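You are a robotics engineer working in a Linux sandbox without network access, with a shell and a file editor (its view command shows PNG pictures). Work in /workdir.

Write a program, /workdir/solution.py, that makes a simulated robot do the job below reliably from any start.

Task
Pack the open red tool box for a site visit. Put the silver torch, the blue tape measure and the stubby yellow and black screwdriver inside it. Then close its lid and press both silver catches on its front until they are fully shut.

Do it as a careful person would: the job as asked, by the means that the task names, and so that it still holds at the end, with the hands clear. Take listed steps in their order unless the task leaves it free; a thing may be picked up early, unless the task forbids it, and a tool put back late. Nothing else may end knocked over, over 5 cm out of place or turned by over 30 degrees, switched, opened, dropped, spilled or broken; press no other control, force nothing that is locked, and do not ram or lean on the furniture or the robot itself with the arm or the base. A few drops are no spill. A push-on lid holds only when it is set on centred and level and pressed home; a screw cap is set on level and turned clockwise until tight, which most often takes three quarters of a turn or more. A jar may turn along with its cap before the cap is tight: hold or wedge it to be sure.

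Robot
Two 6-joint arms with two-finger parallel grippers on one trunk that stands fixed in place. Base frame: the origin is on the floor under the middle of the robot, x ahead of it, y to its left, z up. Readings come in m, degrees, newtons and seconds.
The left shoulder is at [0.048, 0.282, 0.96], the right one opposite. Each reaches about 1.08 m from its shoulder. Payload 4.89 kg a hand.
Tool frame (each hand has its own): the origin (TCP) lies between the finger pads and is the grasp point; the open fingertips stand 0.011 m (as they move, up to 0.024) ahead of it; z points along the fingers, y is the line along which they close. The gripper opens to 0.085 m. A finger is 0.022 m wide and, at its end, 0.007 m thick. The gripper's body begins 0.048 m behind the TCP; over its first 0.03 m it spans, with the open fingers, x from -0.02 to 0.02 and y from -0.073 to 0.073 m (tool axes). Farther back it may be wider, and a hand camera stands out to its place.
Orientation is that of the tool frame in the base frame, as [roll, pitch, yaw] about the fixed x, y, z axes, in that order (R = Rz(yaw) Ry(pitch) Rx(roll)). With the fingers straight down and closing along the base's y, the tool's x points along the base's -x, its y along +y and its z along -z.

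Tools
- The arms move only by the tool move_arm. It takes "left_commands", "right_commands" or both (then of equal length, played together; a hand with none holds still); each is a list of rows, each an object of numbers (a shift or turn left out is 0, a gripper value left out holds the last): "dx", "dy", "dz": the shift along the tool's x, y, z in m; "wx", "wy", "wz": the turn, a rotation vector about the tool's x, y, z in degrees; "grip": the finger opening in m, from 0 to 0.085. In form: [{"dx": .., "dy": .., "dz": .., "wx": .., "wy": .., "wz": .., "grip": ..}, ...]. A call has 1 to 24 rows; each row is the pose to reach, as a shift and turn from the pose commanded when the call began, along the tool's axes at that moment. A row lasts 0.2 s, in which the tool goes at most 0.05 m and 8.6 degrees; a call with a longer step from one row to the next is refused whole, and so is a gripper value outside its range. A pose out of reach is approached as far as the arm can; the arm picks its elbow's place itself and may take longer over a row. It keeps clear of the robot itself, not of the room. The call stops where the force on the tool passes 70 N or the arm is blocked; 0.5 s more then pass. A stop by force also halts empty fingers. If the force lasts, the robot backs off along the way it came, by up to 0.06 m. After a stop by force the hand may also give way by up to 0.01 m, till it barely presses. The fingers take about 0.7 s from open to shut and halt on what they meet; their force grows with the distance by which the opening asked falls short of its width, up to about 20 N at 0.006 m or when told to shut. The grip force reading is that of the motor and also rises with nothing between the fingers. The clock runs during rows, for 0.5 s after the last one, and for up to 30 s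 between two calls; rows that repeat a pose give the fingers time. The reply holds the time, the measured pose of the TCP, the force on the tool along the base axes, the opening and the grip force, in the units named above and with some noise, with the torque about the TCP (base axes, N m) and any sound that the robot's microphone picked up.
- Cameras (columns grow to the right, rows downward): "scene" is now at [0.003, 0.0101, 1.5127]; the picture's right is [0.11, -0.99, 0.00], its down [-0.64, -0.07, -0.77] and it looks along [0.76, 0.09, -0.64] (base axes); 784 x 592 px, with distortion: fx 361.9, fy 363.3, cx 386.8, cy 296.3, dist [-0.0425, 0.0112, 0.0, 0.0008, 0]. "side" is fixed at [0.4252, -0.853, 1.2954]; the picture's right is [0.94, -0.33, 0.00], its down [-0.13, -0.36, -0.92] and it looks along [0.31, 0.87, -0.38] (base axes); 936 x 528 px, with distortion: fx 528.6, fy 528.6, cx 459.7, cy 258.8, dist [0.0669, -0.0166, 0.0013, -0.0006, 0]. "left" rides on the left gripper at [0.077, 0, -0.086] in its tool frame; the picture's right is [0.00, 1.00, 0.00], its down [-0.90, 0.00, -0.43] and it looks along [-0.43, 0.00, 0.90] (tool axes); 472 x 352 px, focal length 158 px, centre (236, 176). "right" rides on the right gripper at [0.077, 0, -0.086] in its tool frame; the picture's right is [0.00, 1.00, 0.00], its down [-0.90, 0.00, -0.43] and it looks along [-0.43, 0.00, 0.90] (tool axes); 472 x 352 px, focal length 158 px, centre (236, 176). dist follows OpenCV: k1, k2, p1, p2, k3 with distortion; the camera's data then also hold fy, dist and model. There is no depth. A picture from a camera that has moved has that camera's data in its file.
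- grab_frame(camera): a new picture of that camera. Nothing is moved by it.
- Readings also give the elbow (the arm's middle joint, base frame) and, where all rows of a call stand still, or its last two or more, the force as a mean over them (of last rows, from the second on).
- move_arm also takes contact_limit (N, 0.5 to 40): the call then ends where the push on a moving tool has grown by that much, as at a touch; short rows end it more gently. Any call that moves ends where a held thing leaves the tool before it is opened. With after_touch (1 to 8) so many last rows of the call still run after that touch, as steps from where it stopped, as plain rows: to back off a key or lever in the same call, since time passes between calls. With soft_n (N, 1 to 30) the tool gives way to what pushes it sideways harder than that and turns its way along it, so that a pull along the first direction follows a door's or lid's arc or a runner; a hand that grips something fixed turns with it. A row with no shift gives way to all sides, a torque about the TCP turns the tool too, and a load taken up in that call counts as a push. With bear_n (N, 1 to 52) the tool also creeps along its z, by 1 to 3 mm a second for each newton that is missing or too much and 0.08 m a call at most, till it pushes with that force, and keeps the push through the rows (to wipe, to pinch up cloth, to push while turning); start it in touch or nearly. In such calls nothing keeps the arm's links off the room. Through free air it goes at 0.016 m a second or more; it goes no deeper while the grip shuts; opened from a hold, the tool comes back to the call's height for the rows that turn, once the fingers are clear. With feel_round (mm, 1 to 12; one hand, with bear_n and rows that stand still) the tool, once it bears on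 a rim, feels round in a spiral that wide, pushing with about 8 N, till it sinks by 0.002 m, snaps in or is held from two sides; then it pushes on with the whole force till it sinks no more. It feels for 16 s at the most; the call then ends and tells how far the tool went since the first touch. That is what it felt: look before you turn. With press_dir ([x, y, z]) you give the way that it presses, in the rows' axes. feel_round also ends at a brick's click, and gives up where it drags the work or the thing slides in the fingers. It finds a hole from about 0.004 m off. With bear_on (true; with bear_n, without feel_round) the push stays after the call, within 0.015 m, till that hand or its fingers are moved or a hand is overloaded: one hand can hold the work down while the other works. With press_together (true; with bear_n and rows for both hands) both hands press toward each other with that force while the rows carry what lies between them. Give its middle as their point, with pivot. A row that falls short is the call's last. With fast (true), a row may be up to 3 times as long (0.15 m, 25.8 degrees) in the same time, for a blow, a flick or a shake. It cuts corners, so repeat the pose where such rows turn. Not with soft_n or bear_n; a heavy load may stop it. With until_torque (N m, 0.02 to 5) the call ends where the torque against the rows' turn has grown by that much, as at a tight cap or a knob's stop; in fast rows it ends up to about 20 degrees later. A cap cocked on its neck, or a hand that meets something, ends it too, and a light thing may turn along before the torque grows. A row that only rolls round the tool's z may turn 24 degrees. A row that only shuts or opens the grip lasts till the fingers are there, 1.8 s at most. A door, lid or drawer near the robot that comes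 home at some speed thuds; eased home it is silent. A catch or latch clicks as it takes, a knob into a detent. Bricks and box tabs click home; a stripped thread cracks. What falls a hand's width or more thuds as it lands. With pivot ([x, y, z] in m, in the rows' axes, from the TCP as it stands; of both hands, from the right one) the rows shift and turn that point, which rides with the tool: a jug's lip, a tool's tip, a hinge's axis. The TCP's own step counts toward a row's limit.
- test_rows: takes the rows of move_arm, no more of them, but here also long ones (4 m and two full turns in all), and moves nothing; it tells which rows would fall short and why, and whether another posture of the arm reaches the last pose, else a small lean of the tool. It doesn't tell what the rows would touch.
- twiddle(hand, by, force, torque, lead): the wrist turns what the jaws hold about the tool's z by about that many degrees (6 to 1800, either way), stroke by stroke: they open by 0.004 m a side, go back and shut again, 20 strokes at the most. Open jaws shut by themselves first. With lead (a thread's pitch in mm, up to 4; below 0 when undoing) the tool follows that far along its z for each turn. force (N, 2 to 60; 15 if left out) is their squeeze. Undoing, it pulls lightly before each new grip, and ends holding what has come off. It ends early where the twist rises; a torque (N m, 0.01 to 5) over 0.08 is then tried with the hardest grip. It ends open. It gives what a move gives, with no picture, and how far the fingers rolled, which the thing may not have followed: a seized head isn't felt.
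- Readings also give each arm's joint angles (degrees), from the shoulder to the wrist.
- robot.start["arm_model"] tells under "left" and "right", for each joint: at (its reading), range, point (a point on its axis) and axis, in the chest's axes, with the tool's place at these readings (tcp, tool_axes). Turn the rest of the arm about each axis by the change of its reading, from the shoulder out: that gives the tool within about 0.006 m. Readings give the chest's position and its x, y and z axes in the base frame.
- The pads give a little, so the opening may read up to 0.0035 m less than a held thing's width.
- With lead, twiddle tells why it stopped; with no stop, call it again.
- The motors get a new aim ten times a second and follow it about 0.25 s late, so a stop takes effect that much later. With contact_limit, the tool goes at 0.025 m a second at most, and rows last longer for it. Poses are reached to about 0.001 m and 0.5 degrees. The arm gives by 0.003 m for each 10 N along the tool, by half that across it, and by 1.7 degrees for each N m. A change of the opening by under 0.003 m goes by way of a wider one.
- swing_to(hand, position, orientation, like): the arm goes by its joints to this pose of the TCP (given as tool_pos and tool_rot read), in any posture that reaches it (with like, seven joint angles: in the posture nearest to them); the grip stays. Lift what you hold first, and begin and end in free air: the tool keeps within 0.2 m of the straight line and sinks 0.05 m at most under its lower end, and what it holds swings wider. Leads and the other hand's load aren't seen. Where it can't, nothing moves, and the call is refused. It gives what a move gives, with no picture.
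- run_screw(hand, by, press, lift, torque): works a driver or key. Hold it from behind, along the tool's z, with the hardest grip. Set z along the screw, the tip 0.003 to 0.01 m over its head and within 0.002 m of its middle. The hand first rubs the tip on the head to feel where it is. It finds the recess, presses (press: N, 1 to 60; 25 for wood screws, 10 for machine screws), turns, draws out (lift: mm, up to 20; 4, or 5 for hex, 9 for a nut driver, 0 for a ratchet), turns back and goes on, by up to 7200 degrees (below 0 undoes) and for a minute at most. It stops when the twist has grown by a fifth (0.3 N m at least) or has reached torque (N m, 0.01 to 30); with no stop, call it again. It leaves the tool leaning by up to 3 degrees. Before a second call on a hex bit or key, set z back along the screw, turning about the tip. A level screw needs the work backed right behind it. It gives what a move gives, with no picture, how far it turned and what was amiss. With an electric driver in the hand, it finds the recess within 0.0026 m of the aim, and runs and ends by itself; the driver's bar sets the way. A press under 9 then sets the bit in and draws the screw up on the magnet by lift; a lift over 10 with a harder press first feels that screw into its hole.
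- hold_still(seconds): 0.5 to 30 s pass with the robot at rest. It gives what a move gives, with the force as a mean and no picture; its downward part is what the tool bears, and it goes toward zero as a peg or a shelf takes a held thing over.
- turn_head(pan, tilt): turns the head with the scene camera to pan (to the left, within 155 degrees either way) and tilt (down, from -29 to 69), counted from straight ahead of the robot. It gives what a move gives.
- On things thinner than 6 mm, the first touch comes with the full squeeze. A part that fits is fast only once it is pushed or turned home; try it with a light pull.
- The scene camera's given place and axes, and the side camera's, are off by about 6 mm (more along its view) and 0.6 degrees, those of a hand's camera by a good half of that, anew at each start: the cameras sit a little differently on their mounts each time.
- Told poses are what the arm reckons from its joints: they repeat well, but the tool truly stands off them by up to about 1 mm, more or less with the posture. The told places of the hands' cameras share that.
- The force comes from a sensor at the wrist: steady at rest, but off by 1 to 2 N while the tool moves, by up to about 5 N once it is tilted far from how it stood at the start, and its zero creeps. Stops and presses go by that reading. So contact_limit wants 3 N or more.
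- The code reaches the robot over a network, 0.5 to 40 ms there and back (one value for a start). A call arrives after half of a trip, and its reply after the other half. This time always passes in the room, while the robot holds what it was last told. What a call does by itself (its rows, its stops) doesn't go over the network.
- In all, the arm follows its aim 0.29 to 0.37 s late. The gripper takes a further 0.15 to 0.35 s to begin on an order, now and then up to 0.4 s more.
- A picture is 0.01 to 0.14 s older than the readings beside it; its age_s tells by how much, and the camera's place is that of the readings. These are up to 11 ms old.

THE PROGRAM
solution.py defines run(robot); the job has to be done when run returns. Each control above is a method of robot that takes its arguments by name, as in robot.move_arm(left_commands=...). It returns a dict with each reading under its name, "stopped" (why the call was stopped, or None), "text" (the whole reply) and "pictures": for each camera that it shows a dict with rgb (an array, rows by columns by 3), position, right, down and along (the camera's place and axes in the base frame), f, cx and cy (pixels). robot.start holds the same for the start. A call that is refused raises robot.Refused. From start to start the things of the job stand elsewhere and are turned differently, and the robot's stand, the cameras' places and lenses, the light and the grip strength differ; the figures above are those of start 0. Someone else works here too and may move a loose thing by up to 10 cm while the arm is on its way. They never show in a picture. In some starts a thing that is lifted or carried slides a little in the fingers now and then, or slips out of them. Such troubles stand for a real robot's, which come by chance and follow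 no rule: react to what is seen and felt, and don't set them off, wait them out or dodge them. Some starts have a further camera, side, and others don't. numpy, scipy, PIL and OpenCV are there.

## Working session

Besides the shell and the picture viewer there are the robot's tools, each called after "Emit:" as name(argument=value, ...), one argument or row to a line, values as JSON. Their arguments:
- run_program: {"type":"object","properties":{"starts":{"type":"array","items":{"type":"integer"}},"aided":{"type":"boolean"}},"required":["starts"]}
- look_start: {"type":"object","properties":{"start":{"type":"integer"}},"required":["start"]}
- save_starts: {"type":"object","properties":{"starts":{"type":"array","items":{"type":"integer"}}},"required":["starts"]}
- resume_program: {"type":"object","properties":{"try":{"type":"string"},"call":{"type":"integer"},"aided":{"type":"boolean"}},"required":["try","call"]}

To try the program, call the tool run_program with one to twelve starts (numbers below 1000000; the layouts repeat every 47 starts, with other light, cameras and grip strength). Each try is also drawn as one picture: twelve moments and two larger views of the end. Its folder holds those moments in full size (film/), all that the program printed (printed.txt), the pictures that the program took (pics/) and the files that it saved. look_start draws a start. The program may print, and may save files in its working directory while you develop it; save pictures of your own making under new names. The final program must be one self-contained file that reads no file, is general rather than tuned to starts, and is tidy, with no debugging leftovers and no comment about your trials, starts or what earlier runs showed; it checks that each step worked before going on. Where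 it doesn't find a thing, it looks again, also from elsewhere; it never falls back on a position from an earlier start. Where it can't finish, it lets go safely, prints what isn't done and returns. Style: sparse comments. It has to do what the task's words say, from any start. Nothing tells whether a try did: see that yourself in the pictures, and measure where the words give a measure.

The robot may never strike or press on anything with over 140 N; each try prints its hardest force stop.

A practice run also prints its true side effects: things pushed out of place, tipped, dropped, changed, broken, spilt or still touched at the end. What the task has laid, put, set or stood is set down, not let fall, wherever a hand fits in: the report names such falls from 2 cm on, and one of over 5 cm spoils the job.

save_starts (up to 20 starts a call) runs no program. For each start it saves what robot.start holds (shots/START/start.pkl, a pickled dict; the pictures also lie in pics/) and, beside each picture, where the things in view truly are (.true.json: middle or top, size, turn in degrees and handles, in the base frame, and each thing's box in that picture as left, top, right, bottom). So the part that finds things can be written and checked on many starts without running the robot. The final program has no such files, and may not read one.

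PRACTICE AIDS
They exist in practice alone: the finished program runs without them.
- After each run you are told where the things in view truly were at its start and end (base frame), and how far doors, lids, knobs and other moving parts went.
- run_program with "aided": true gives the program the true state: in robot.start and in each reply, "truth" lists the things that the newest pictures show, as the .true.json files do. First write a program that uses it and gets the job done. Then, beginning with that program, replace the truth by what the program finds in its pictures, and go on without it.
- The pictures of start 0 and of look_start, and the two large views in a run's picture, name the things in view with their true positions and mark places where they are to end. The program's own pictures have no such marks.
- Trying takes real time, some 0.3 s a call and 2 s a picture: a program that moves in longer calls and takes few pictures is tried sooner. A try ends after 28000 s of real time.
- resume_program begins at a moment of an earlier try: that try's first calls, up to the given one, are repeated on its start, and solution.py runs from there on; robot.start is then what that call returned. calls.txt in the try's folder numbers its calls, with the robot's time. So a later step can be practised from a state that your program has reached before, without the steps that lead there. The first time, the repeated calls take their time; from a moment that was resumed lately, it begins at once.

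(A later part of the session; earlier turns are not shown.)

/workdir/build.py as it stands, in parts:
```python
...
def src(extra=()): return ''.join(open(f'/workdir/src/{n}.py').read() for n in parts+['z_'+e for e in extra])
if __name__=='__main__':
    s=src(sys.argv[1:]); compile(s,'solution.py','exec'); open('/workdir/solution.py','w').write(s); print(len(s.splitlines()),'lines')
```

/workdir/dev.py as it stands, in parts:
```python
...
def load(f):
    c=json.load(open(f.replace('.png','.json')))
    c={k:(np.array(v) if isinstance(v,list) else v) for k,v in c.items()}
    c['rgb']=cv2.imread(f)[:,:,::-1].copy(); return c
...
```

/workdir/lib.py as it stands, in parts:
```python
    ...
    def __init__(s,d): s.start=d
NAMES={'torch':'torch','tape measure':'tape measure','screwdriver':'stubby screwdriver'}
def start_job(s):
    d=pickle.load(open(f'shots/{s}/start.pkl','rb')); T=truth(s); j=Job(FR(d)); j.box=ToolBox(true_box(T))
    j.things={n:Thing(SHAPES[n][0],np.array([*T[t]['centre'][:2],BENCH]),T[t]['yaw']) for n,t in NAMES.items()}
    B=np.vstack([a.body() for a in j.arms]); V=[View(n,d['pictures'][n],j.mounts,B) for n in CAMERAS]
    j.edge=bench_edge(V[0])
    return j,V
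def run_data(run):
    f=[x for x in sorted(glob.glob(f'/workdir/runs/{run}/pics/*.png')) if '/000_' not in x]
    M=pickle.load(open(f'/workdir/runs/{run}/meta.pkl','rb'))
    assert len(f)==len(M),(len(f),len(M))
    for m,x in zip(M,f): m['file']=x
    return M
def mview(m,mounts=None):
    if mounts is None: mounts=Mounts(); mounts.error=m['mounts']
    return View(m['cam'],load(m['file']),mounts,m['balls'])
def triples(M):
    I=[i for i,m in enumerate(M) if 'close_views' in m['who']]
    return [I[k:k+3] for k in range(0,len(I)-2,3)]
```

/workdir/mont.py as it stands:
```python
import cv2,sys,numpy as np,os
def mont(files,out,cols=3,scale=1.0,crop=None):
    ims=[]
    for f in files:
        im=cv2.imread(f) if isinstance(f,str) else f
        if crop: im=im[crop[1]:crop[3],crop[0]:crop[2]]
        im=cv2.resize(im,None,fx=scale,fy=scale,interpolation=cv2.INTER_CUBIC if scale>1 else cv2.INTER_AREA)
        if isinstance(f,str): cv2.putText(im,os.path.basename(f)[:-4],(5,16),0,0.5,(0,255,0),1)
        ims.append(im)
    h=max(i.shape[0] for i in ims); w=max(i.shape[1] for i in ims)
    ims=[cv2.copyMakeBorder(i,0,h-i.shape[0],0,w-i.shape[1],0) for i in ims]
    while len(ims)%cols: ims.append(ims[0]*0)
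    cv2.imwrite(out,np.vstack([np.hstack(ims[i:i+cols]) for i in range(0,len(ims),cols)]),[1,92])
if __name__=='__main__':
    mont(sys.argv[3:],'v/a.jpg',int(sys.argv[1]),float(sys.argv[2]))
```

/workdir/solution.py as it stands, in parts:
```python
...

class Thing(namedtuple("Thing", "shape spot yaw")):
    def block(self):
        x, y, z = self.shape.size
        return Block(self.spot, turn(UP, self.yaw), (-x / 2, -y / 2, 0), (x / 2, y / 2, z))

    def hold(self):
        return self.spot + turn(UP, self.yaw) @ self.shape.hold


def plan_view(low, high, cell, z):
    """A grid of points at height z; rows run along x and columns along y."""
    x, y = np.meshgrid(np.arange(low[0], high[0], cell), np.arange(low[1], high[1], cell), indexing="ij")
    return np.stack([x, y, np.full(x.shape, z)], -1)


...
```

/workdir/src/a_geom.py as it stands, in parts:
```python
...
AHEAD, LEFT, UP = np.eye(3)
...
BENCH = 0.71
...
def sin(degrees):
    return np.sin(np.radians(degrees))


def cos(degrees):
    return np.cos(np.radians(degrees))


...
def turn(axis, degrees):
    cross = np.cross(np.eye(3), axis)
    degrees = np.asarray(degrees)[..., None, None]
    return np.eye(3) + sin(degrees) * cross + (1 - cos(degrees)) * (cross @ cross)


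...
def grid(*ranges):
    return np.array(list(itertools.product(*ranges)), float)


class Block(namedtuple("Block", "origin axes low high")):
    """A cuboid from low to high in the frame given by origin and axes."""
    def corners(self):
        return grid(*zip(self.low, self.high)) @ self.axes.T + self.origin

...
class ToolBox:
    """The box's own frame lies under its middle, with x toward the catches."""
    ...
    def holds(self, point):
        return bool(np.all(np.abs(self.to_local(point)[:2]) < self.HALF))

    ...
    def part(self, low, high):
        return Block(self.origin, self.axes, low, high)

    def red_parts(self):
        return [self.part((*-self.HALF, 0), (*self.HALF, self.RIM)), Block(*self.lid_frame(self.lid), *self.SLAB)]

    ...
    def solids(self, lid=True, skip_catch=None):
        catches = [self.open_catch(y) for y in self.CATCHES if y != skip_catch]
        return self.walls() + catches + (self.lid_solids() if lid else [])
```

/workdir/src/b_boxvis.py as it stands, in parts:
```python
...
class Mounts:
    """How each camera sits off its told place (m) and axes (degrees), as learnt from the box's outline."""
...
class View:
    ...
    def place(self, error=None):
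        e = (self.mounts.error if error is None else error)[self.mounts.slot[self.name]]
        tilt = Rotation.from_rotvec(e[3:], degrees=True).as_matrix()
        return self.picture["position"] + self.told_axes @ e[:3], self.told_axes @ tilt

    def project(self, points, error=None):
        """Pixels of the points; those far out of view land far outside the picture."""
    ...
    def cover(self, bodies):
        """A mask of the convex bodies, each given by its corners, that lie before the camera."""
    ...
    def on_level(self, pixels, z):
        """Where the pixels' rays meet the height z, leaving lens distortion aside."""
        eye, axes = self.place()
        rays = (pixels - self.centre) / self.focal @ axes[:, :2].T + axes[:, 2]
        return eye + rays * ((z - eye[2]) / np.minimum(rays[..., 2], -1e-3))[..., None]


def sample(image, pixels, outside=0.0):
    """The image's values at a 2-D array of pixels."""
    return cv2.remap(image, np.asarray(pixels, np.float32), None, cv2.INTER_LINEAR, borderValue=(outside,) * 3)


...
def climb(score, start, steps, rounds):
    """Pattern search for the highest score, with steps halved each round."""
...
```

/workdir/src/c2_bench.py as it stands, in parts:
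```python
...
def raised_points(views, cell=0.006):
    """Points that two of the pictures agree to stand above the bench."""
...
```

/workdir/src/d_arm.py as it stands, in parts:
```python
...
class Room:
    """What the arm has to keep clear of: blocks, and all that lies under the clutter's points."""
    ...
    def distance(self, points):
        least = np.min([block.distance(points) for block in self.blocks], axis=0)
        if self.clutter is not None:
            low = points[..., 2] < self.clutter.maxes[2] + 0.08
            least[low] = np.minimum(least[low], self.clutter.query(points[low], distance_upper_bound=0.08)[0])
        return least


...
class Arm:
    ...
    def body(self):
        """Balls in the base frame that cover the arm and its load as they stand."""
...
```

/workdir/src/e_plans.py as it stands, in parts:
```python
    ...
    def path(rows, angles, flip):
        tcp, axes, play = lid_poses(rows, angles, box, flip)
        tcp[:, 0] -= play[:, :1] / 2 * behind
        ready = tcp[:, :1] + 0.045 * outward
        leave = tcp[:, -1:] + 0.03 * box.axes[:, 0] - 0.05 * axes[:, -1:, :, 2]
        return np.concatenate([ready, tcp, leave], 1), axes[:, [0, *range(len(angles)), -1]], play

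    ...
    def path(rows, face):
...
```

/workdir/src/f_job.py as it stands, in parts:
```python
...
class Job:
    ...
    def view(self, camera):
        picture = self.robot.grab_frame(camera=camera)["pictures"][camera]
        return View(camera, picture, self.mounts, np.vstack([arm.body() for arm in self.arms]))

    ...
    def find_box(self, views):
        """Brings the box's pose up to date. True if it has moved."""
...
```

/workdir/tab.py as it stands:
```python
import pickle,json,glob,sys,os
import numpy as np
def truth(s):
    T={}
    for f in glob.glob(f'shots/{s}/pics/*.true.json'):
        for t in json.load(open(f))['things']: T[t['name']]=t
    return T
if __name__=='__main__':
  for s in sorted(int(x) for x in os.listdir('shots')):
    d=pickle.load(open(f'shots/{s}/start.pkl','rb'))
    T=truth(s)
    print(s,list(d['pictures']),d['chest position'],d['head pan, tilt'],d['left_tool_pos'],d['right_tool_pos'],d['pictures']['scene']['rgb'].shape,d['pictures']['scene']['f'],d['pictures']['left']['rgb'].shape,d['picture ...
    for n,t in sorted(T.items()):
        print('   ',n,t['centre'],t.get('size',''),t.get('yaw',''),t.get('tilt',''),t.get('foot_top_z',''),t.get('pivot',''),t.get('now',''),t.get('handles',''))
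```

View /workdir/v/a.jpg

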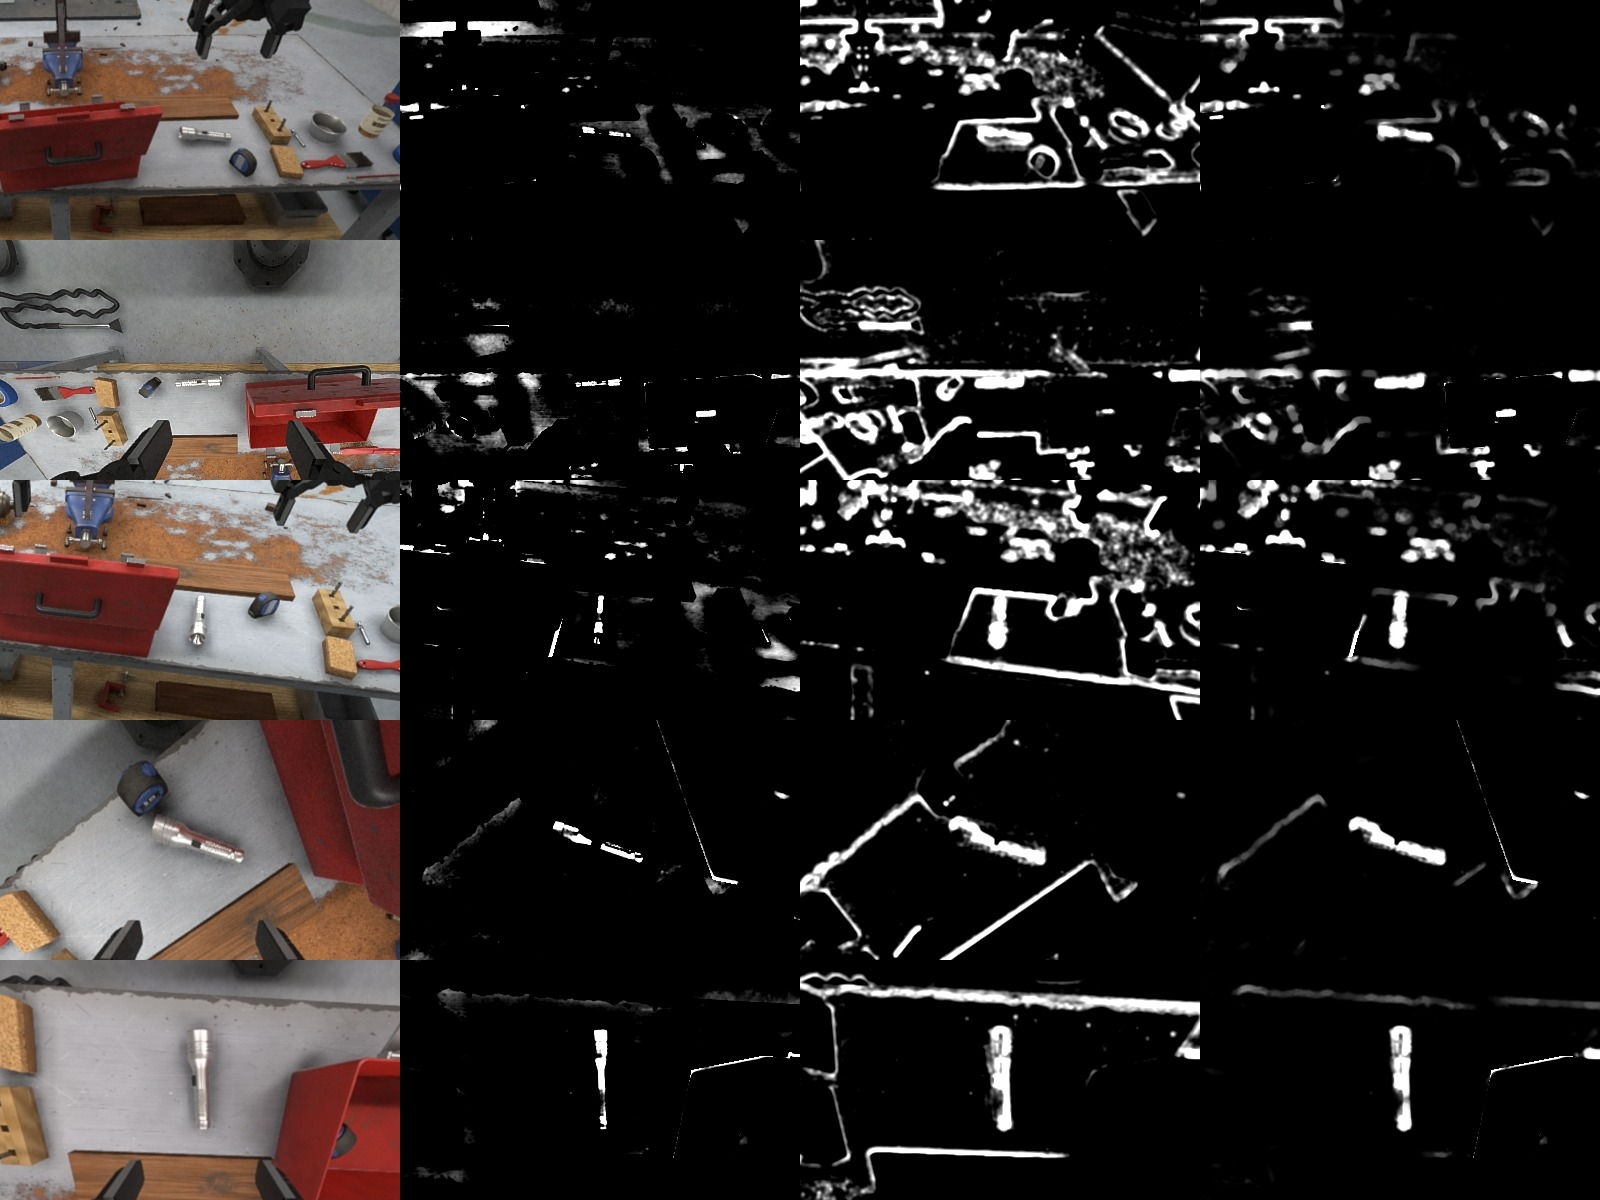

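```bash
cd /workdir; export OMP_NUM_THREADS=1
cat > src/c_things.py <<'E'
# ---------------------------------------------------------------- the loose things

def round_part(z, *profile):
    """Corners of a body that is round about x, from pairs of x and radius."""
    return np.array([(x, r * cos(a), z + r * sin(a)) for x, r in profile for a in range(0, 360, 30)])


def reel(near, far, radius):
    return round_part(0.034, (near, radius), (far, radius))[:, [1, 0, 2]]


# In a thing's own frame x runs along it and z up from the bench.
# hold: where it is gripped; width: between the fingers there; roll: how far the hand may lean round x;
# balls: rows of x, y, z, radius that enclose it; parts: its colours, each with the corners of a convex body.
Shape = namedtuple("Shape", "name height hold width roll balls parts")
TORCH = Shape("torch", 0.04, (0, 0, 0.018), 0.029, 22,
              [(x * end, 0, z, r) for end in (-1, 1)
               for x, z, r in ((0.012, 0.017, 0.018), (0.037, 0.02, 0.022), (0.066, 0.022, 0.026))],
              [("silver", round_part(0.018, (-0.083, 0.013), (0.025, 0.014))),
               ("silver", round_part(0.022, (0.025, 0.014), (0.045, 0.021), (0.083, 0.021)))])
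TAPE = Shape("tape measure", 0.067, (0, 0, 0.04), 0.032, 8,
             [(x, 0, z, 0.026) for x in (-0.017, 0.017) for z in (0.02, 0.047)],
             [("dark", np.vstack([reel(-0.016, 0.016, 0.033), grid((-0.03, 0.03), (-0.014, 0.014), [0.002])])),
              ("blue", reel(-0.018, -0.016, 0.022)), ("blue", reel(0.016, 0.018, 0.022)),
              ("blue", np.array([(x, y, z) for x, z in ((0.013, 0.066), (0.028, 0.056)) for y in (-0.008, 0.008)]))])
TAPE_FLAT = Shape("tape measure", 0.036, (0, 0, 0.018), 0.067, 8,
                  [(x, y, 0.02, 0.026) for x in (-0.017, 0.017) for y in (-0.014, 0.014)],
                  [(colour, corners[:, [0, 2, 1]] + (0, -0.034, 0.018)) for colour, corners in TAPE.parts])
DRIVER = Shape("screwdriver", 0.033, (-0.023, 0, 0.0165), 0.035, 22,
               [(-0.031, 0, 0.017, 0.02), (-0.012, 0, 0.017, 0.02), (0.018, 0, 0.017, 0.008), (0.041, 0, 0.017, 0.008)],
               [("yellow", round_part(0.017, (-0.047, 0.009), (-0.043, 0.015), (-0.038, 0.017))),
                ("dark", round_part(0.017, (-0.038, 0.017), (-0.024, 0.017), (-0.007, 0.013))),
                ("yellow", round_part(0.016, (-0.007, 0.013), (0.004, 0.013))),
                ("dark", round_part(0.013, (0.025, 0.003), (0.045, 0.003)))])
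SHAPES = {TORCH.name: [TORCH], TAPE.name: [TAPE, TAPE_FLAT], DRIVER.name: [DRIVER]}
SURE = 0.3


class Thing(namedtuple("Thing", "shape spot yaw")):
    def blocks(self):
        return [Block(self.spot, turn(UP, self.yaw), corners.min(0), corners.max(0)) for _, corners in self.shape.parts]

    def hold(self):
        return self.spot + turn(UP, self.yaw) @ self.shape.hold


def plan_view(low, high, cell, z):
    """A grid of points at height z; rows run along x and columns along y."""
    x, y = np.meshgrid(np.arange(low[0], high[0], cell), np.arange(low[1], high[1], cell), indexing="ij")
    return np.stack([x, y, np.full(x.shape, z)], -1)


def disc(radius):
    return cv2.getStructuringElement(cv2.MORPH_ELLIPSE, (2 * round(radius) + 1,) * 2)


def blur(image, sigma):
    return cv2.GaussianBlur(image, (0, 0), sigma)


def ramp(values, zero, one):
    return np.clip((values - zero) / (one - zero), 0, 1)


class Colours:
    """How far each pixel of a view shows each colour, and whether what lies low there is in sight."""

    def __init__(self, view, box):
        self.view = view
        rgb = blur(view.rgb, 0.6) + 1
        r, g, b = cv2.split(rgb)
        grey = ramp(b / g, 0.7, 0.85) * ramp(g / r, 0.7, 0.85) * ramp(r / b, 0.6, 0.75) * ramp(g, 60, 90) * view.open
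        in_box = cv2.erode(view.cover([box.red_parts()[0].corners()]), disc(3))
        bench = cv2.erode(grey, disc(2)) * (1 - in_box) * (g / 150) ** 2
        level = cv2.blur(bench * g, (61, 61)) / (cv2.blur(bench, (61, 61)) + 1e-3)
        shine = blur(cv2.dilate(grey * ramp(g / (level + 1), 1.08, 1.25), disc(5)), 1)
        rough = np.abs(np.log(g * (blur(grey, 2) + 1e-3) / (blur(g * grey, 2) + 0.1))) * cv2.erode(grey, disc(1))
        steel = np.where(in_box > 0, ramp(g / r, 0.45, 0.7) * ramp(b / g, 0.7, 0.85) * ramp(g, 60, 100),
                         shine * ramp(blur(rough, 1.5), 0.02, 0.07))
        white = (np.tensordot(bench, rgb) + 150 * 2000) / (bench.sum() + 2000)
        r, g, b = cv2.split(rgb / white)
        blue = ramp((b - r) / (r + 0.3), 0.12, 0.35)
        lowest = (-np.inf, -np.inf, BENCH + 0.02)
        seen = view.open * (1 - view.cover(np.maximum(part.corners(), lowest) for part in box.solids()))
        self.maps = {"silver": seen * steel * (1 - blue), "blue": seen * blue, "seen": seen,
                     "dark": seen * (1 - view.red) * (1 - blue) * ramp(np.maximum(r, g), 0.75, 0.45) * ramp(b / r, 0.5, 0.7),
                     "yellow": seen * ramp(b / g, 0.8, 0.6) * ramp(g / r, 0.6, 0.75) * ramp(g, 0.3, 0.45)}

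    def at(self, points):
        pixels = self.view.project(points)
        return {key: sample(image, pixels) for key, image in self.maps.items()}


def stencils(thing, eye, points, cell):
    """For each of the thing's colours, masks of where a plan view from eye shows it and of what lies round that."""
    axes, corner = turn(UP, thing.yaw), points[0, 0]
    names = sorted({colour for colour, _ in thing.shape.parts})
    parts = [(colour, corners @ axes.T + thing.spot - eye) for colour, corners in thing.shape.parts]
    labels = np.zeros(points.shape[:2], np.uint8)
    for colour, rays in sorted(parts, key=lambda part: -np.linalg.norm(part[1].max(0) + part[1].min(0))):
        flat = (eye + rays * (corner[2] - eye[2]) / rays[:, 2:] - corner)[:, 1::-1] / cell
        cv2.fillConvexPoly(labels, cv2.convexHull((flat * 16).astype(np.int32)), 1 + names.index(colour), shift=4)
    near = cv2.dilate(labels, disc(0.009 / cell)) > 0
    return [(colour, np.float32(labels == i), np.float32(near & (labels != i))) for i, colour in enumerate(names, 1)]


def likeness(sums, areas):
    """Colour within the stencils less colour round them. sums: by colour, within or round, showing it or in sight."""
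    sums = np.asarray(sums)
    shares = [(within[0] / np.maximum(within[1], 0.7 * area), around[0] / (around[1] + 1))
              for (within, around), area in zip(sums, areas)]
    return np.prod([np.maximum(a - b, 0) for a, b in shares], axis=0) ** (1 / len(areas))


def fit_thing(sights, thing, cell=0.0015):
    """The best fit near the thing, either way round, with its likeness."""
    shape = thing.shape
    reach = max(np.abs(corners).max() for _, corners in shape.parts) + 0.04
    points = plan_view(thing.hold() - reach, thing.hold() + reach, cell, BENCH + shape.height / 2)
    plans = [(sight.view.place()[0], sight.at(points)) for sight in sights]

    def placed(pose):
        return Thing(shape, np.append(pose[:2] - (turn(UP, pose[2]) @ shape.hold)[:2], BENCH), pose[2])

    def score(pose):
        sums = 0
        for eye, maps in plans:
            masks = stencils(placed(pose), eye, points, cell)
            sums += np.array([[[np.vdot(mask, maps[key]) for key in (colour, "seen")] for mask in pair]
                              for colour, *pair in masks])
        return likeness(sums, [within.sum() + 1 for _, within, _ in masks])
    fits = [climb(score, (*thing.hold()[:2], thing.yaw + flip), (0.004, 0.004, 12), 4) for flip in (0, 180)]
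    value, pose = max(fits, key=lambda fit: fit[0])
    return value, placed(pose)


def find_things(sights, name, low, high, count=3, cell=0.004):
    """The likeliest poses of the thing between the corners low and high, each with its likeness, best first."""
    found, border = [], 25
    eye = np.mean([sight.view.place()[0] for sight in sights], axis=0)
    slant = eye - np.append(np.add(low, high) / 2, BENCH)
    for shape in SHAPES[name]:
        points = plan_view(np.subtract(low, border * cell), np.add(high, border * cell), cell, BENCH + shape.height / 2)
        each = [sight.at(points) for sight in sights]
        maps = {key: sum(one[key] for one in each) for key in each[0]}
        patch = points[:2 * border + 1, :2 * border + 1]
        middle = np.append(patch[border, border, :2], BENCH)
        scores, yaws = [], range(0, 360, 15)
        for yaw in yaws:
            masks = stencils(Thing(shape, middle, yaw), middle + slant, patch, cell)
            sums = [[[cv2.matchTemplate(maps[key], mask, cv2.TM_CCORR) for key in (colour, "seen")] for mask in pair]
                    for colour, *pair in masks]
            scores.append(likeness(sums, [within.sum() + 1 for _, within, _ in masks]))
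        scores = np.array(scores)
        for _ in range(count):
            k, i, j = np.unravel_index(scores.argmax(), scores.shape)
            if scores[k, i, j] < 0.1:
                break
            scores[:, max(i - 12, 0):i + 13, max(j - 12, 0):j + 13] = 0
            found.append(fit_thing(sights, Thing(shape, np.append(points[i + border, j + border, :2], BENCH), yaws[k])))
    return sorted(found, key=lambda fit: -fit[0])


E
cat > tsurvey.py <<'E'
from lib import *
def report(F,t):
    d=[np.linalg.norm(f.hold()[:2]-t.hold()[:2]) for _,f in F]; k=next((i for i,x in enumerate(d) if x<0.03),None)
    w=next(((v,f) for (v,f),x in zip(F,d) if x>=0.045),None)
    if k is not None: e=(F[k][1].hold()-t.hold())@turn(UP,t.yaw)*1e3
    return ('MISS' if k is None else f'{"" if k==0 else "RANK "}{F[k][0]:.2f} {e[0]:3.0f},{e[1]:3.0f} {(F[k][1].yaw-t.yaw+180)%360-180:4.0f}{"F" if F[k][1].shape is TAPE_FLAT else ""}')+(f' x{w[0]:.2f}'+(f'{w[1].spot[:2]}' if w[0]>0.3 else '') if w else '')
if __name__=='__main__':
  for s in map(int,sys.argv[1:]):
    j,V=start_job(s); tb=j.box; j.box=None; j.find_box(V); o=f'{s}'; t0=time.time(); S=[Colours(v,j.box) for v in V]
    for n in SHAPES: o+=' | '+report(find_things(S,n,(j.edge,-0.85),(1.05,0.85)),j.things[n])
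    print(o,flush=True)
E
cat > par.sh <<'E'
#!/bin/bash
# par.sh script args... : splits the args over two processes
export OMP_NUM_THREADS=1; s=$1; shift; n=$(( ($#+1)/2 ))
python3 $s "${@:1:$n}" > /tmp/a.txt 2>&1 & python3 $s "${@:$((n+1))}" > /tmp/b.txt 2>&1; wait; cat /tmp/a.txt /tmp/b.txt
E
chmod +x par.sh; time ./par.sh tsurvey.py $(seq 0 33)
```

```text
0 | 0.48 -22, -6   -2 x0.40[ 0.86 -0.4 ] | 0.37   2,  1    2 | 0.46   2, -4   -6 x0.22
1 | 0.58  -2, 11 -170 x0.34[ 0.67 -0.34] | RANK 0.21  -9,  2 -145 x0.22 | 0.48  -2,  1   -3 x0.19
2 | 0.48   2, 10 -169 x0.40[ 0.75 -0.18] | 0.45   1,  2   -8 | 0.49   1, -3   -2 x0.21
3 | 0.43  -1,  0  180 x0.37[ 0.75 -0.17] | 0.26  -6, -0 -108 | 0.38  -0, -4    6 x0.24
4 | 0.46   7,  3   -1 | MISS | 0.37  -6,  5    0 x0.13
5 | 0.56   6, 12 -166 | RANK 0.21  -1, 15   12F | 0.46  -1,  1   -0 x0.15
6 | 0.46   5, -3  176 x0.31[ 0.83 -0.06] | 0.39   0,  1   -3 | 0.48  -2, -0   -1 x0.00
7 | 0.52   2, 11 -174 | 0.40  -2,  4    6 x0.00 | 0.41  -1,  2    8 x0.19
8 | 0.49  -3,  5    0 | 0.39  -3, -2   -2 | 0.41   1,  1    2 x0.13
9 | 0.55   1,  9    1 x0.48[ 0.79 -0.13] | 0.53   0,  5  -18 | 0.40  -3,  1   -0 x0.29
10 | 0.38   0, -3   -2 x0.24 | 0.34  -2,  0    1 | 0.48   0,  6    2 x0.17
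11 | 0.54   0, 12 -172 | 0.34 -12,  5   23 x0.00 | 0.60  -4,  1   -6 x0.14
12 | 0.49  -1, -2 -178 | 0.30  -1,  3 -128 x0.09 | 0.42  -1, -1    0 x0.23
13 | 0.49   7, -9  172 x0.36[ 0.73 -0.15] | 0.46  10,  1    1 x0.20 | MISS x0.19
14 | 0.51   6,  4    0 x0.34[ 0.78 -0.46] | 0.34  -7,  3   23 | 0.60   6,  1   -4 x0.22
15 | 0.57   4, -6  177 | 0.47  -1, -3   -0 | 0.42  -5,  2    8 x0.21
16 | 0.40 -13, -1 -169 | 0.44  12, -9   11 x0.27 | 0.32   3,  9    2 x0.24
17 | 0.49   9, -0   -4 x0.32[ 0.65 -0.35] | 0.33  -2,  7    7 | 0.46  -0,  0  -11 x0.21
18 | 0.40   1,  2   -2 x0.27 | 0.38   3,  9    0 x0.06 | 0.37   2, 11    3 x0.24
19 | 0.53   4, -6  168 x0.27 | 0.33   9,-10   27 | 0.46   5, -1   -2 x0.18
20 | 0.49   0, -0   -4 | 0.29  -0, 10   47 | 0.41  -2,  2   -1 x0.18
21 | 0.55   1,  1   -0 x0.44[ 0.68 -0.23] | 0.29  -4, 15   46 | 0.42   1,  5   -0 x0.25
22 | 0.54   6,-10  176 | 0.54   6, -1    1 x0.16 | 0.55   0,  3  179 x0.32[0.55 0.7 ]
23 | 0.50   1,  7    3 | 0.45  -0, -3    4 x0.31[ 1.   -0.05] | 0.54  -0, -1    1 x0.23
24 | 0.46   5,  5 -172 x0.31[ 0.87 -0.18] | 0.46   3,  1   -4 | 0.38   2, -0    2 x0.26
25 | 0.45  -6,  8    4 x0.37[ 0.82 -0.26] | 0.37  -3, -2    9 x0.00 | 0.38   6,-11   -4 x0.24
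26 | 0.56   5,-10  174 | 0.43   9, -8   23 | 0.54   3, -5  167 x0.25
27 | 0.51   4,  6 -169 | 0.25  -1,  4    6 | 0.37   1, -1  -10 x0.27
28 | 0.59   5, -1 -175 | 0.54   0, -3    1 x0.29 | 0.51   0, -1   -1 x0.19
29 | 0.51  -7,  3    2 x0.43[0.97 0.76] | 0.38  -6,  2    3 x0.00 | 0.45   2,  3    3 x0.08
30 | 0.53  -2, -9   -4 x0.31[ 0.73 -0.2 ] | 0.48  -0,  7  -13 | 0.46  -2,  3   -8 x0.24
31 | 0.51  23,-14    2 x0.34[ 0.72 -0.32] | 0.26   5,  3   62 | 0.35   7, -4 -179 x0.21
32 | 0.50   4, 10 -170 x0.34[ 0.88 -0.31] | 0.36  -1, -0    7 x0.00 | 0.31  -1, -1    4 x0.20
33 | 0.42   3,  0   -4 x0.33[ 0.82 -0.28] | 0.21   7,  1 -157F | 0.48  -1, -7   -1 x0.14
real	0m28.924s
user	0m55.844s
sys	0m0.389s
```

```bash
cd /workdir; export OMP_NUM_THREADS=1
cat > tclose.py <<'E'
from lib import *
from tsurvey import report
def tthing(m,n):
    t=m['truth'].get(NAMES[n]); 
    return t and Thing(SHAPES[n][-1 if t.get('tilt',0)>45 else 0],np.array([*t['centre'][:2],BENCH]),t['yaw'])
if __name__=='__main__':
  for run in sys.argv[1:]:
    M=run_data(run); G=triples(M)+[[i] for i,m in enumerate(M) if 'glance' in m['who']]; G.sort(); last={}
    for I in G:
        m=M[I[-1]]; box=ToolBox(*m['box'])
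        if not box.lid: continue
        V=[mview(M[i]) for i in I]; S=[Colours(v,box) for v in V]; o=''
        tg=V[0].on_level(V[0].centre+(0,-22),BENCH)[:2]
        for n in SHAPES:
            t=tthing(m,n)
            if not t: continue
            d=np.abs(t.spot[:2]-tg).max()
            if len(I)==1:
                if d>0.08: continue
                F=find_things(S,n,t.spot[:2]-0.04,t.spot[:2]+0.04,1)
            else: F=find_things(S,n,tg-0.2,tg+0.2)
            if d<0.18: o+=f' | {n[:3]}{"B" if box.holds(t.spot) else ""} '+report(F,t)
            elif F and F[0][0]>0.22 and np.linalg.norm(F[0][1].spot-t.spot)>0.1: o+=f' | {n[:3]} FALSE {F[0][0]:.2f}'
        print(run[9:],os.path.basename(m['file'])[:3],len(I),o,flush=True)
E
sed -i 's/if x>=0.045/if x>=0.1/' tsurvey.py
time ./par.sh tclose.py 007_start1 007_start5 007_start13 007_start15
```

```text
1 012 3  | tor 0.59   2,  2   -1 | tap 0.34 -15, -2  -91 | scr FALSE 0.29
1 019 1  | tor 0.43  -2,  4   -1
1 034 1  | tor 0.64   0,  0    2
1 044 3  | tor 0.80  -2, -5   -1
1 049 1  | tor 0.62   3,  0    2
1 064 1  | torB 0.52   2,  1   -1
1 075 3  | tap 0.56  -0,  2   -4
1 082 1  | tap 0.54   2, -5   -2
1 097 1  | tap 0.54   2, -2    3
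1 107 3  | tap 0.63   1,  0    3
1 111 1  | tap 0.71   1,  2    2
1 124 1  | tapB 0.57   0, -1   -2
1 132 3  | tor FALSE 0.42 | scr 0.74   2, -1   -2 x0.00
1 136 1  | scr 0.76   2, -2    0
1 148 3  | tor FALSE 0.44 | scr 0.72   3, -2   -3 x0.00
1 152 1  | scr 0.77   3, -2    0
1 165 1 
1 174 3  | torB 0.59   3, -1    0 | tapB 0.42  -3,  5   -8 | scrB 0.73   1, -0   -4
5 012 3  | tor 0.69   3, -1    0 | tap 0.58   2,  2    3 | scr FALSE 0.23
5 017 1  | tor 0.45   4,  1    0
5 031 3  | tor 0.63   3, -5    2 x0.38[ 0.68 -0.27] | tap 0.61   2,  2    3
5 036 1  | tor 0.41   2, -5    3 | tap 0.71   3,  3   -9
5 053 1  | tapB 0.49   1,  1   -2
5 062 3  | scr 0.75   0, -0   -2
5 067 1  | scr 0.77  -0, -2   -2
5 083 1  | scrB 0.56   2, -2   -1
5 092 3  | tor 0.68   1, -4    3
5 096 1  | tor 0.55  -0, -2    3
5 110 1  | torB 0.57  -1, -0    6
5 119 3  | torB 0.51   0, -1    3 x0.35[0.94 0.18] | tapB 0.41   2, -2   -4 | scrB 0.61   2, -3    2
13 012 3  | tor 0.79  -0, -3    1
13 017 1  | tor 0.75  -1, -6    1
13 030 3  | tap 0.61  -1, -4   -0 | scr FALSE 0.30
13 035 1  | tap 0.73   3, -0    1
13 050 3  | scr 0.73  -1,  1   -3 x0.23
13 057 1  | scr 0.76  -1,  1    0
13 072 1  | tap 0.57   1,  1   -2 | scr 0.64   1, -0    3
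13 083 3  | tor 0.79  -0, -6    0 | tap 0.58   1,  1   -2 | scr 0.67   2, -2    0
13 093 3  | tor 0.80  -1, -5    0 | tap 0.52  -0, -0    4 | scr 0.69   3, -0    0
13 097 1  | tor 0.66   3, -4    2
13 110 1  | torB 0.65  -2,  4    4
13 118 3  | tap 0.56   0,  0   -1 | scr 0.68   3, -1   -3
13 127 3  | tap 0.54  -1,  1   -1 | scr 0.68   4, -1   -2
13 136 3  | tap 0.56  -1, -0   -1 | scr 0.68   3, -0   -3
13 145 3  | tap 0.55  -2,  1   -4 | scr 0.69   4, -1    0
13 154 3  | tap 0.57  -1, -1    0 | scr 0.68   5, -1   -2
13 163 3  | tap 0.56  -1,  0   -2 | scr 0.68   4, -1    0
13 172 3  | tap 0.56  -1, -1   -1 | scr 0.68   4, -1    0
13 181 3  | tap 0.57  -1, -0   -4 | scr 0.69   4,  0    0
13 190 3  | tap 0.56  -0, -1   -1 | scr 0.68   4, -0   -2
13 199 3  | tap 0.57  -2, -1   -1 | scr 0.69   4,  0    0
15 013 3  | tor 0.69  -1,  1    2 | tap 0.59  -5, -0   -2
15 018 1  | tor 0.48   6,  1 -180
15 033 1 
15 041 3  | tap 0.62  -4, -0    1 | scr FALSE 0.26
15 046 1  | tap 0.74  -2,  2   -2
15 061 1  | tapB 0.67  -0, -0   -4
15 070 3  | tor FALSE 0.39 | scr 0.69   1, -2    0 x0.18
15 077 1  | scr 0.71  -0,  2   -1
15 087 3  | tor FALSE 0.26 | scr 0.70  -1,  1   -1
15 091 1  | scr 0.71  -1,  1   -1
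15 105 1  | scrB 0.68   1,  3    2
15 113 3  | torB 0.64   3,  1    1 x0.31[0.62 0.15] | tapB 0.58  -1, -2    2 | scrB 0.61   1, -0    0
real	0m17.979s
user	0m29.619s
sys	0m0.229s
```

```bash
cd /workdir; export OMP_NUM_THREADS=1
cat > tshow.py <<'E'
from lib import *
def draw(v,things,scale=1):
    im=cv2.resize(v.rgb[:,:,::-1].astype(np.uint8),None,fx=scale,fy=scale,interpolation=cv2.INTER_CUBIC)
    for val,t in things:
        for c,P in t.shape.parts:
            px=(v.project(P@turn(UP,t.yaw).T+t.spot)+0.5)*scale-0.5
            cv2.polylines(im,[cv2.convexHull(px.round().astype(np.int32))],True,(0,255,0),1)
        cv2.putText(im,f'{val:.2f}',tuple(int(x) for x in px.max(0)),0,0.45,(255,0,255),1)
    return im
if __name__=='__main__':
  ims=[]
  for a in sys.argv[1:]:
    run,num,n=a.split(':'); n=[k for k in SHAPES if k.startswith(n)][0]
    M=run_data(run); i=[i for i,m in enumerate(M) if os.path.basename(m['file'])[:3]==num][0]
    I=next((T for T in triples(M) if i in T),[i]); box=ToolBox(*M[i]['box'])
    V=[mview(M[k]) for k in I]; S=[Colours(v,box) for v in V]; tg=V[0].on_level(V[0].centre+(0,-22),BENCH)[:2]
    F=find_things(S,n,tg-0.2,tg+0.2); k=I.index(i); c=S[k].maps
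    ims+=[draw(V[k],[f for f in F[:2] if f[0]>0.2]),(np.dstack([c['silver']+c['blue']+0.4*c['dark'],c['silver']+c['yellow'],c['silver']+c['yellow']+0.4*c['dark']]).clip(0,1)*255).astype(np.uint8)]
  mont(ims,'v/a.jpg',4,0.8)
E
python3 tshow.py 007_start1:132:tor 007_start15:070:tor 007_start5:031:tor 007_start13:030:scr 007_start5:036:tor 007_start13:017:tor
```

```text
(no output)
```

View /workdir/v/a.jpg

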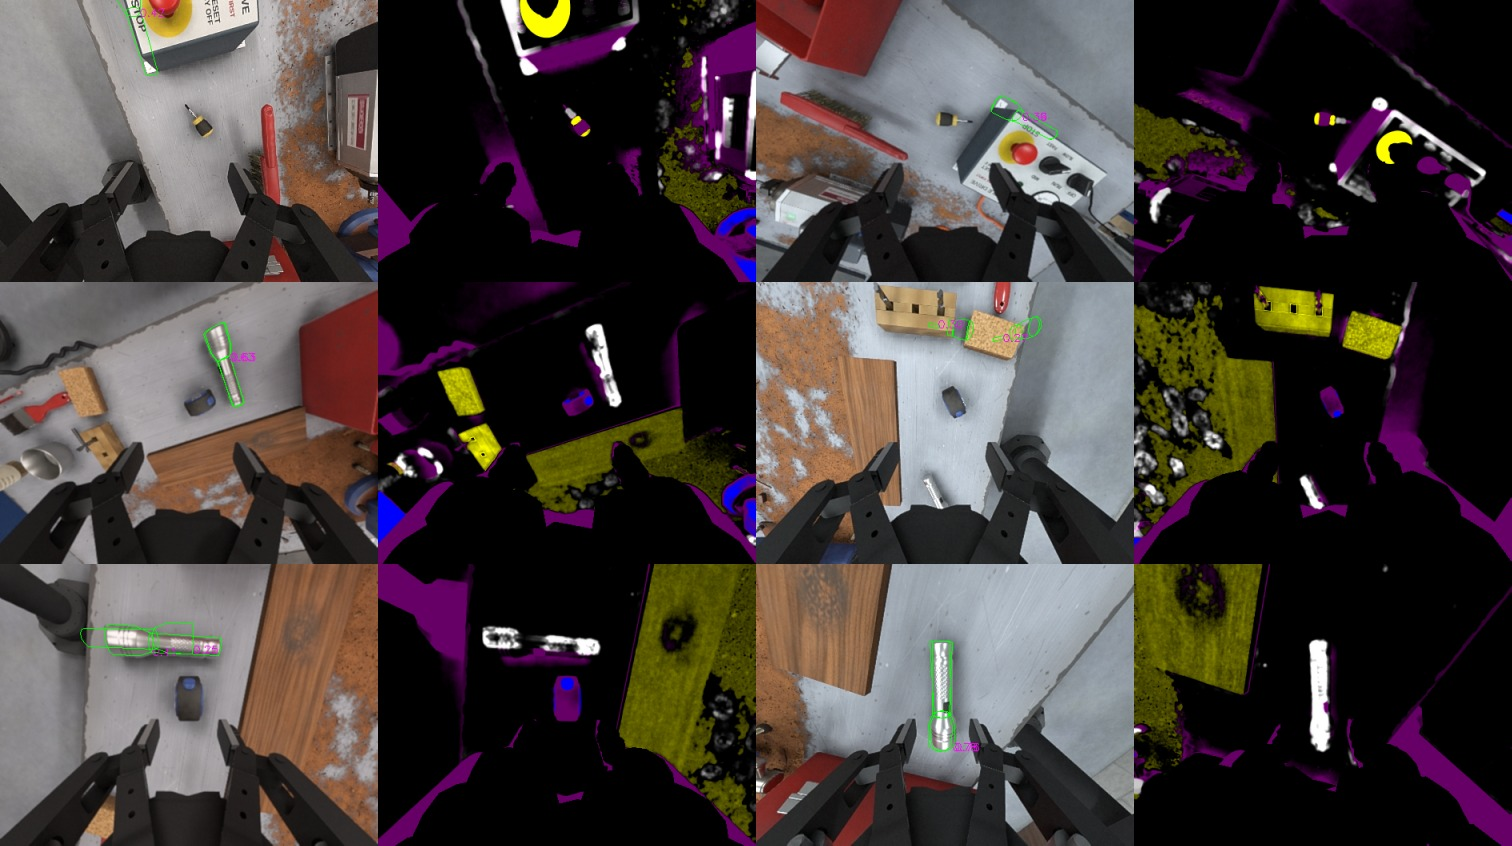

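```bash
cd /workdir; export OMP_NUM_THREADS=1
python3 - <<'E'
p='src/c_things.py'; s=open(p).read()
old=s[s.index("        level = cv2.blur(bench * g"):s.index("        white = ")]
new='''        centimetre = 0.01 * view.focal[0] / max(view.place()[0][2] - BENCH, 0.15)
        window = (round(12 * centimetre),) * 2
        level = cv2.blur(bench * g, window) / (cv2.blur(bench, window) + 1e-3)
        shine = blur(cv2.dilate(grey * ramp(g / (level + 1), 1.08, 1.25), disc(1.2 * centimetre)), 1)
        mean = (blur(g * grey, 0.5 * centimetre) + 0.1) / (blur(grey, 0.5 * centimetre) + 1e-3)
        rough = blur(np.abs(np.log(g / mean)) * cv2.erode(grey, disc(1)), 0.3 * centimetre)
        steel = np.where(in_box > 0, ramp(g / r, 0.45, 0.7) * ramp(b / g, 0.7, 0.85) * ramp(g, 60, 100),
                         shine * ramp(rough, 0.02, 0.07))
'''
s=s.replace(old,new)
s=s.replace('''    fits = [climb(score, (*thing.hold()[:2], thing.yaw + flip), (0.004, 0.004, 12), 4) for flip in (0, 180)]
    value, pose = max(fits, key=lambda fit: fit[0])
''','''    flips = range(0, 360, 60 if shape.name == TAPE.name else 180)
    rough = [climb(score, (*thing.hold()[:2], thing.yaw + flip), (0.004, 0.004, 12), 2) for flip in flips]
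    value, pose = climb(score, max(rough, key=lambda fit: fit[0])[1], (0.001, 0.001, 3), 2)
''')
s=s.replace('"""The best fit near the thing, either way round, with its likeness."""','"""The best fit near the thing, with its likeness."""')
s=s.replace("ramp(g / r, 0.6, 0.75) * ramp(g, 0.3, 0.45)","ramp(g / r, 0.66, 0.8) * ramp(g, 0.3, 0.45)")
open(p,'w').write(s)
E
cat > tclose.py <<'E'
from lib import *
def tthing(m,n):
    t=m['truth'].get(NAMES[n]); 
    return t and Thing(SHAPES[n][-1 if t.get('tilt',0)>45 else 0],np.array([*t['centre'][:2],BENCH]),t['yaw'])
def cached_points(run,I,V):
    f=f'/tmp/rp_{run}_{I[0]}.npy'
    if not os.path.exists(f): np.save(f,raised_points(V))
    return np.load(f)
if __name__=='__main__':
  R=[]
  for run in sys.argv[1:]:
    M=run_data(run); G=triples(M)+[[i] for i,m in enumerate(M) if 'glance' in m['who']]; G.sort(); R=[]
    if run=='007_start13': G=G[:12]
    for I in G:
        m=M[I[-1]]; box=ToolBox(*m['box'])
        if not box.lid: continue
        mo=Mounts(); mo.error=M[min(I[-1]+2,len(M)-1)]['mounts']
        V=[mview(M[i],mo) for i in I]; S=[Colours(v,box) for v in V]; o=''
        tg=np.array(m.get('target',V[0].on_level(V[0].centre+(0,-22),BENCH)))[:2]
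        P=cached_points(run,I,V) if len(I)>1 else None
        for n in SHAPES:
            t=tthing(m,n)
            if not t: continue
            d=np.abs(t.spot[:2]-tg).max()
            if len(I)==1:
                if d>0.08: continue
                F=find_things(S,n,t.spot[:2]-0.04,t.spot[:2]+0.04,1)
            else: F=find_things(S,n,tg-0.2,tg+0.2)
            got=False
            for v,f in F:
                e=(f.hold()-t.hold())@turn(UP,t.yaw)*1e3; ok=np.hypot(*e[:2])<30
                if ok and got: continue
                if not ok and (np.hypot(*e[:2])<(110 if n=='torch' else 50) or v<0.2): continue
                got|=ok
                cnt=-1 if P is None else int((Room(f.blocks(),[]).distance(P)<0.005).sum())
                R.append(dict(run=run,pic=os.path.basename(m['file'])[:3],n=n,k=len(I),ok=ok,v=v,e=e[:2],yaw=(f.yaw-t.yaw+90)%180-90,cnt=cnt,d=d,inbox=box.holds(f.spot),shape=f.shape is t.shape,spot=f.spot[:2]))
            if not got and d<0.12: R.append(dict(run=run,pic=os.path.basename(m['file'])[:3],n=n,k=len(I),ok=True,v=0,e=np.zeros(2),yaw=0,cnt=-1,d=d,inbox=box.holds(t.spot),shape=True,spot=t.spot[:2]))
    pickle.dump(R,open(f'/tmp/cl_{run}.pkl','wb'))
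E
cat > tstat.py <<'E'
import pickle,glob,sys,numpy as np
np.set_printoptions(precision=2,suppress=True,linewidth=220)
R=[r for p in sys.argv[1:] for f in glob.glob(f'/tmp/cl_{p}*.pkl') for r in pickle.load(open(f,'rb'))]
tag=lambda r:f"{r['run'].replace('_start','s')}:{r['pic']}{'B' if r['inbox'] else ''}"
for n in ('torch','tape measure','screwdriver'):
    for k in (3,1):
        T=[r for r in R if r['n']==n and r['k']==k and r['ok'] and (r['d']<0.1 or r['inbox'] and r['v']>0.2)]
        if not T: continue
        E=np.abs([[*r['e'],r['yaw']] for r in T if r['v']>0])
        print(n,k,len(T),'err med',np.median(E,0),'max',E.max(0),[tag([r for r in T if r['v']>0][i]) for i in E.argmax(0)],'wrong shape',[tag(r) for r in T if not r['shape']])
        print('    low',' '.join(f"{tag(r)} {r['v']:.2f}/{r['cnt']}" for r in sorted(T,key=lambda r:r['v'])[:6]))
        if k==3: print('    few',' '.join(f"{tag(r)} {r['v']:.2f}/{r['cnt']}" for r in sorted(T,key=lambda r:r['cnt'] if r['v'] else 999)[:5]))
    print('    FALSE',' '.join(f"{tag(r)} {r['v']:.2f}/{r['cnt']}" for r in sorted([r for r in R if r['n']==n and not r['ok']],key=lambda r:-r['v'])[:7]))
E
time ./par.sh tclose.py 007_start1 007_start5 007_start13 007_start15; python3 tstat.py 007
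```

```text
torch 3 11 err med [2.26 3.56 1.5 ] max [6.76 5.71 4.  ] ['007s1:012', '007s13:093', '007s15:113B'] wrong shape []
    low 007s5:119B 0.51/402 007s1:174B 0.59/424 007s1:012 0.63/294 007s15:113B 0.64/471 007s5:031 0.70/374 007s5:012 0.72/437
    few 007s1:012 0.63/294 007s13:012 0.75/366 007s15:013 0.73/367 007s5:031 0.70/374 007s5:119B 0.51/402
torch 1 12 err med [3.73 5.   2.5 ] max [22.7   7.69  6.  ] ['007s5:017', '007s1:019', '007s5:110B'] wrong shape []
    low 007s5:017 0.52/-1 007s1:064B 0.52/-1 007s5:110B 0.57/-1 007s15:018 0.63/-1 007s13:110B 0.65/-1 007s5:036 0.66/-1
    FALSE 007s1:148 0.47/21 007s5:031 0.44/187 007s1:132 0.43/13 007s15:070 0.41/9 007s15:070 0.39/20 007s15:070 0.32/0 007s15:087 0.28/24
tape measure 3 12 err med [1.63 1.09 2.  ] max [5.92 3.77 8.  ] ['007s15:013', '007s1:174B', '007s1:174B'] wrong shape []
    low 007s5:119B 0.41/167 007s1:174B 0.42/101 007s13:118 0.56/206 007s1:075 0.56/184 007s15:113B 0.58/215 007s5:012 0.58/187
    few 007s1:174B 0.42/101 007s5:119B 0.41/167 007s1:075 0.56/184 007s15:041 0.62/187 007s5:012 0.58/187
tape measure 1 10 err med [1.5  1.29 2.25] max [2.94 4.63 9.  ] ['007s5:036', '007s1:082', '007s5:036'] wrong shape []
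    low 007s5:053B 0.49/-1 007s1:097 0.54/-1 007s1:082 0.54/-1 007s1:124B 0.57/-1 007s13:072 0.57/-1 007s15:061B 0.67/-1
    FALSE 
screwdriver 3 10 err med [1.21 0.95 1.5 ] max [3.16 3.68 4.  ] ['007s13:118', '007s5:119B', '007s1:174B'] wrong shape []
    low 007s5:119B 0.55/145 007s15:113B 0.57/167 007s1:174B 0.67/154 007s13:083 0.67/158 007s13:118 0.68/156 007s15:087 0.69/140
    few 007s15:070 0.69/136 007s15:087 0.69/140 007s1:132 0.74/143 007s5:119B 0.55/145 007s5:062 0.75/148
screwdriver 1 9 err med [1.33 1.56 1.  ] max [3.46 2.7  3.  ] ['007s1:152', '007s5:083B', '007s13:072'] wrong shape []
    low 007s5:083B 0.49/-1 007s15:105B 0.64/-1 007s13:072 0.64/-1 007s15:077 0.71/-1 007s15:091 0.71/-1 007s13:057 0.76/-1
    FALSE 007s13:030 0.27/73 007s13:030 0.27/79 007s15:041 0.24/113 007s15:041 0.23/111
real	0m36.685s
user	1m7.731s
sys	0m2.764s
```

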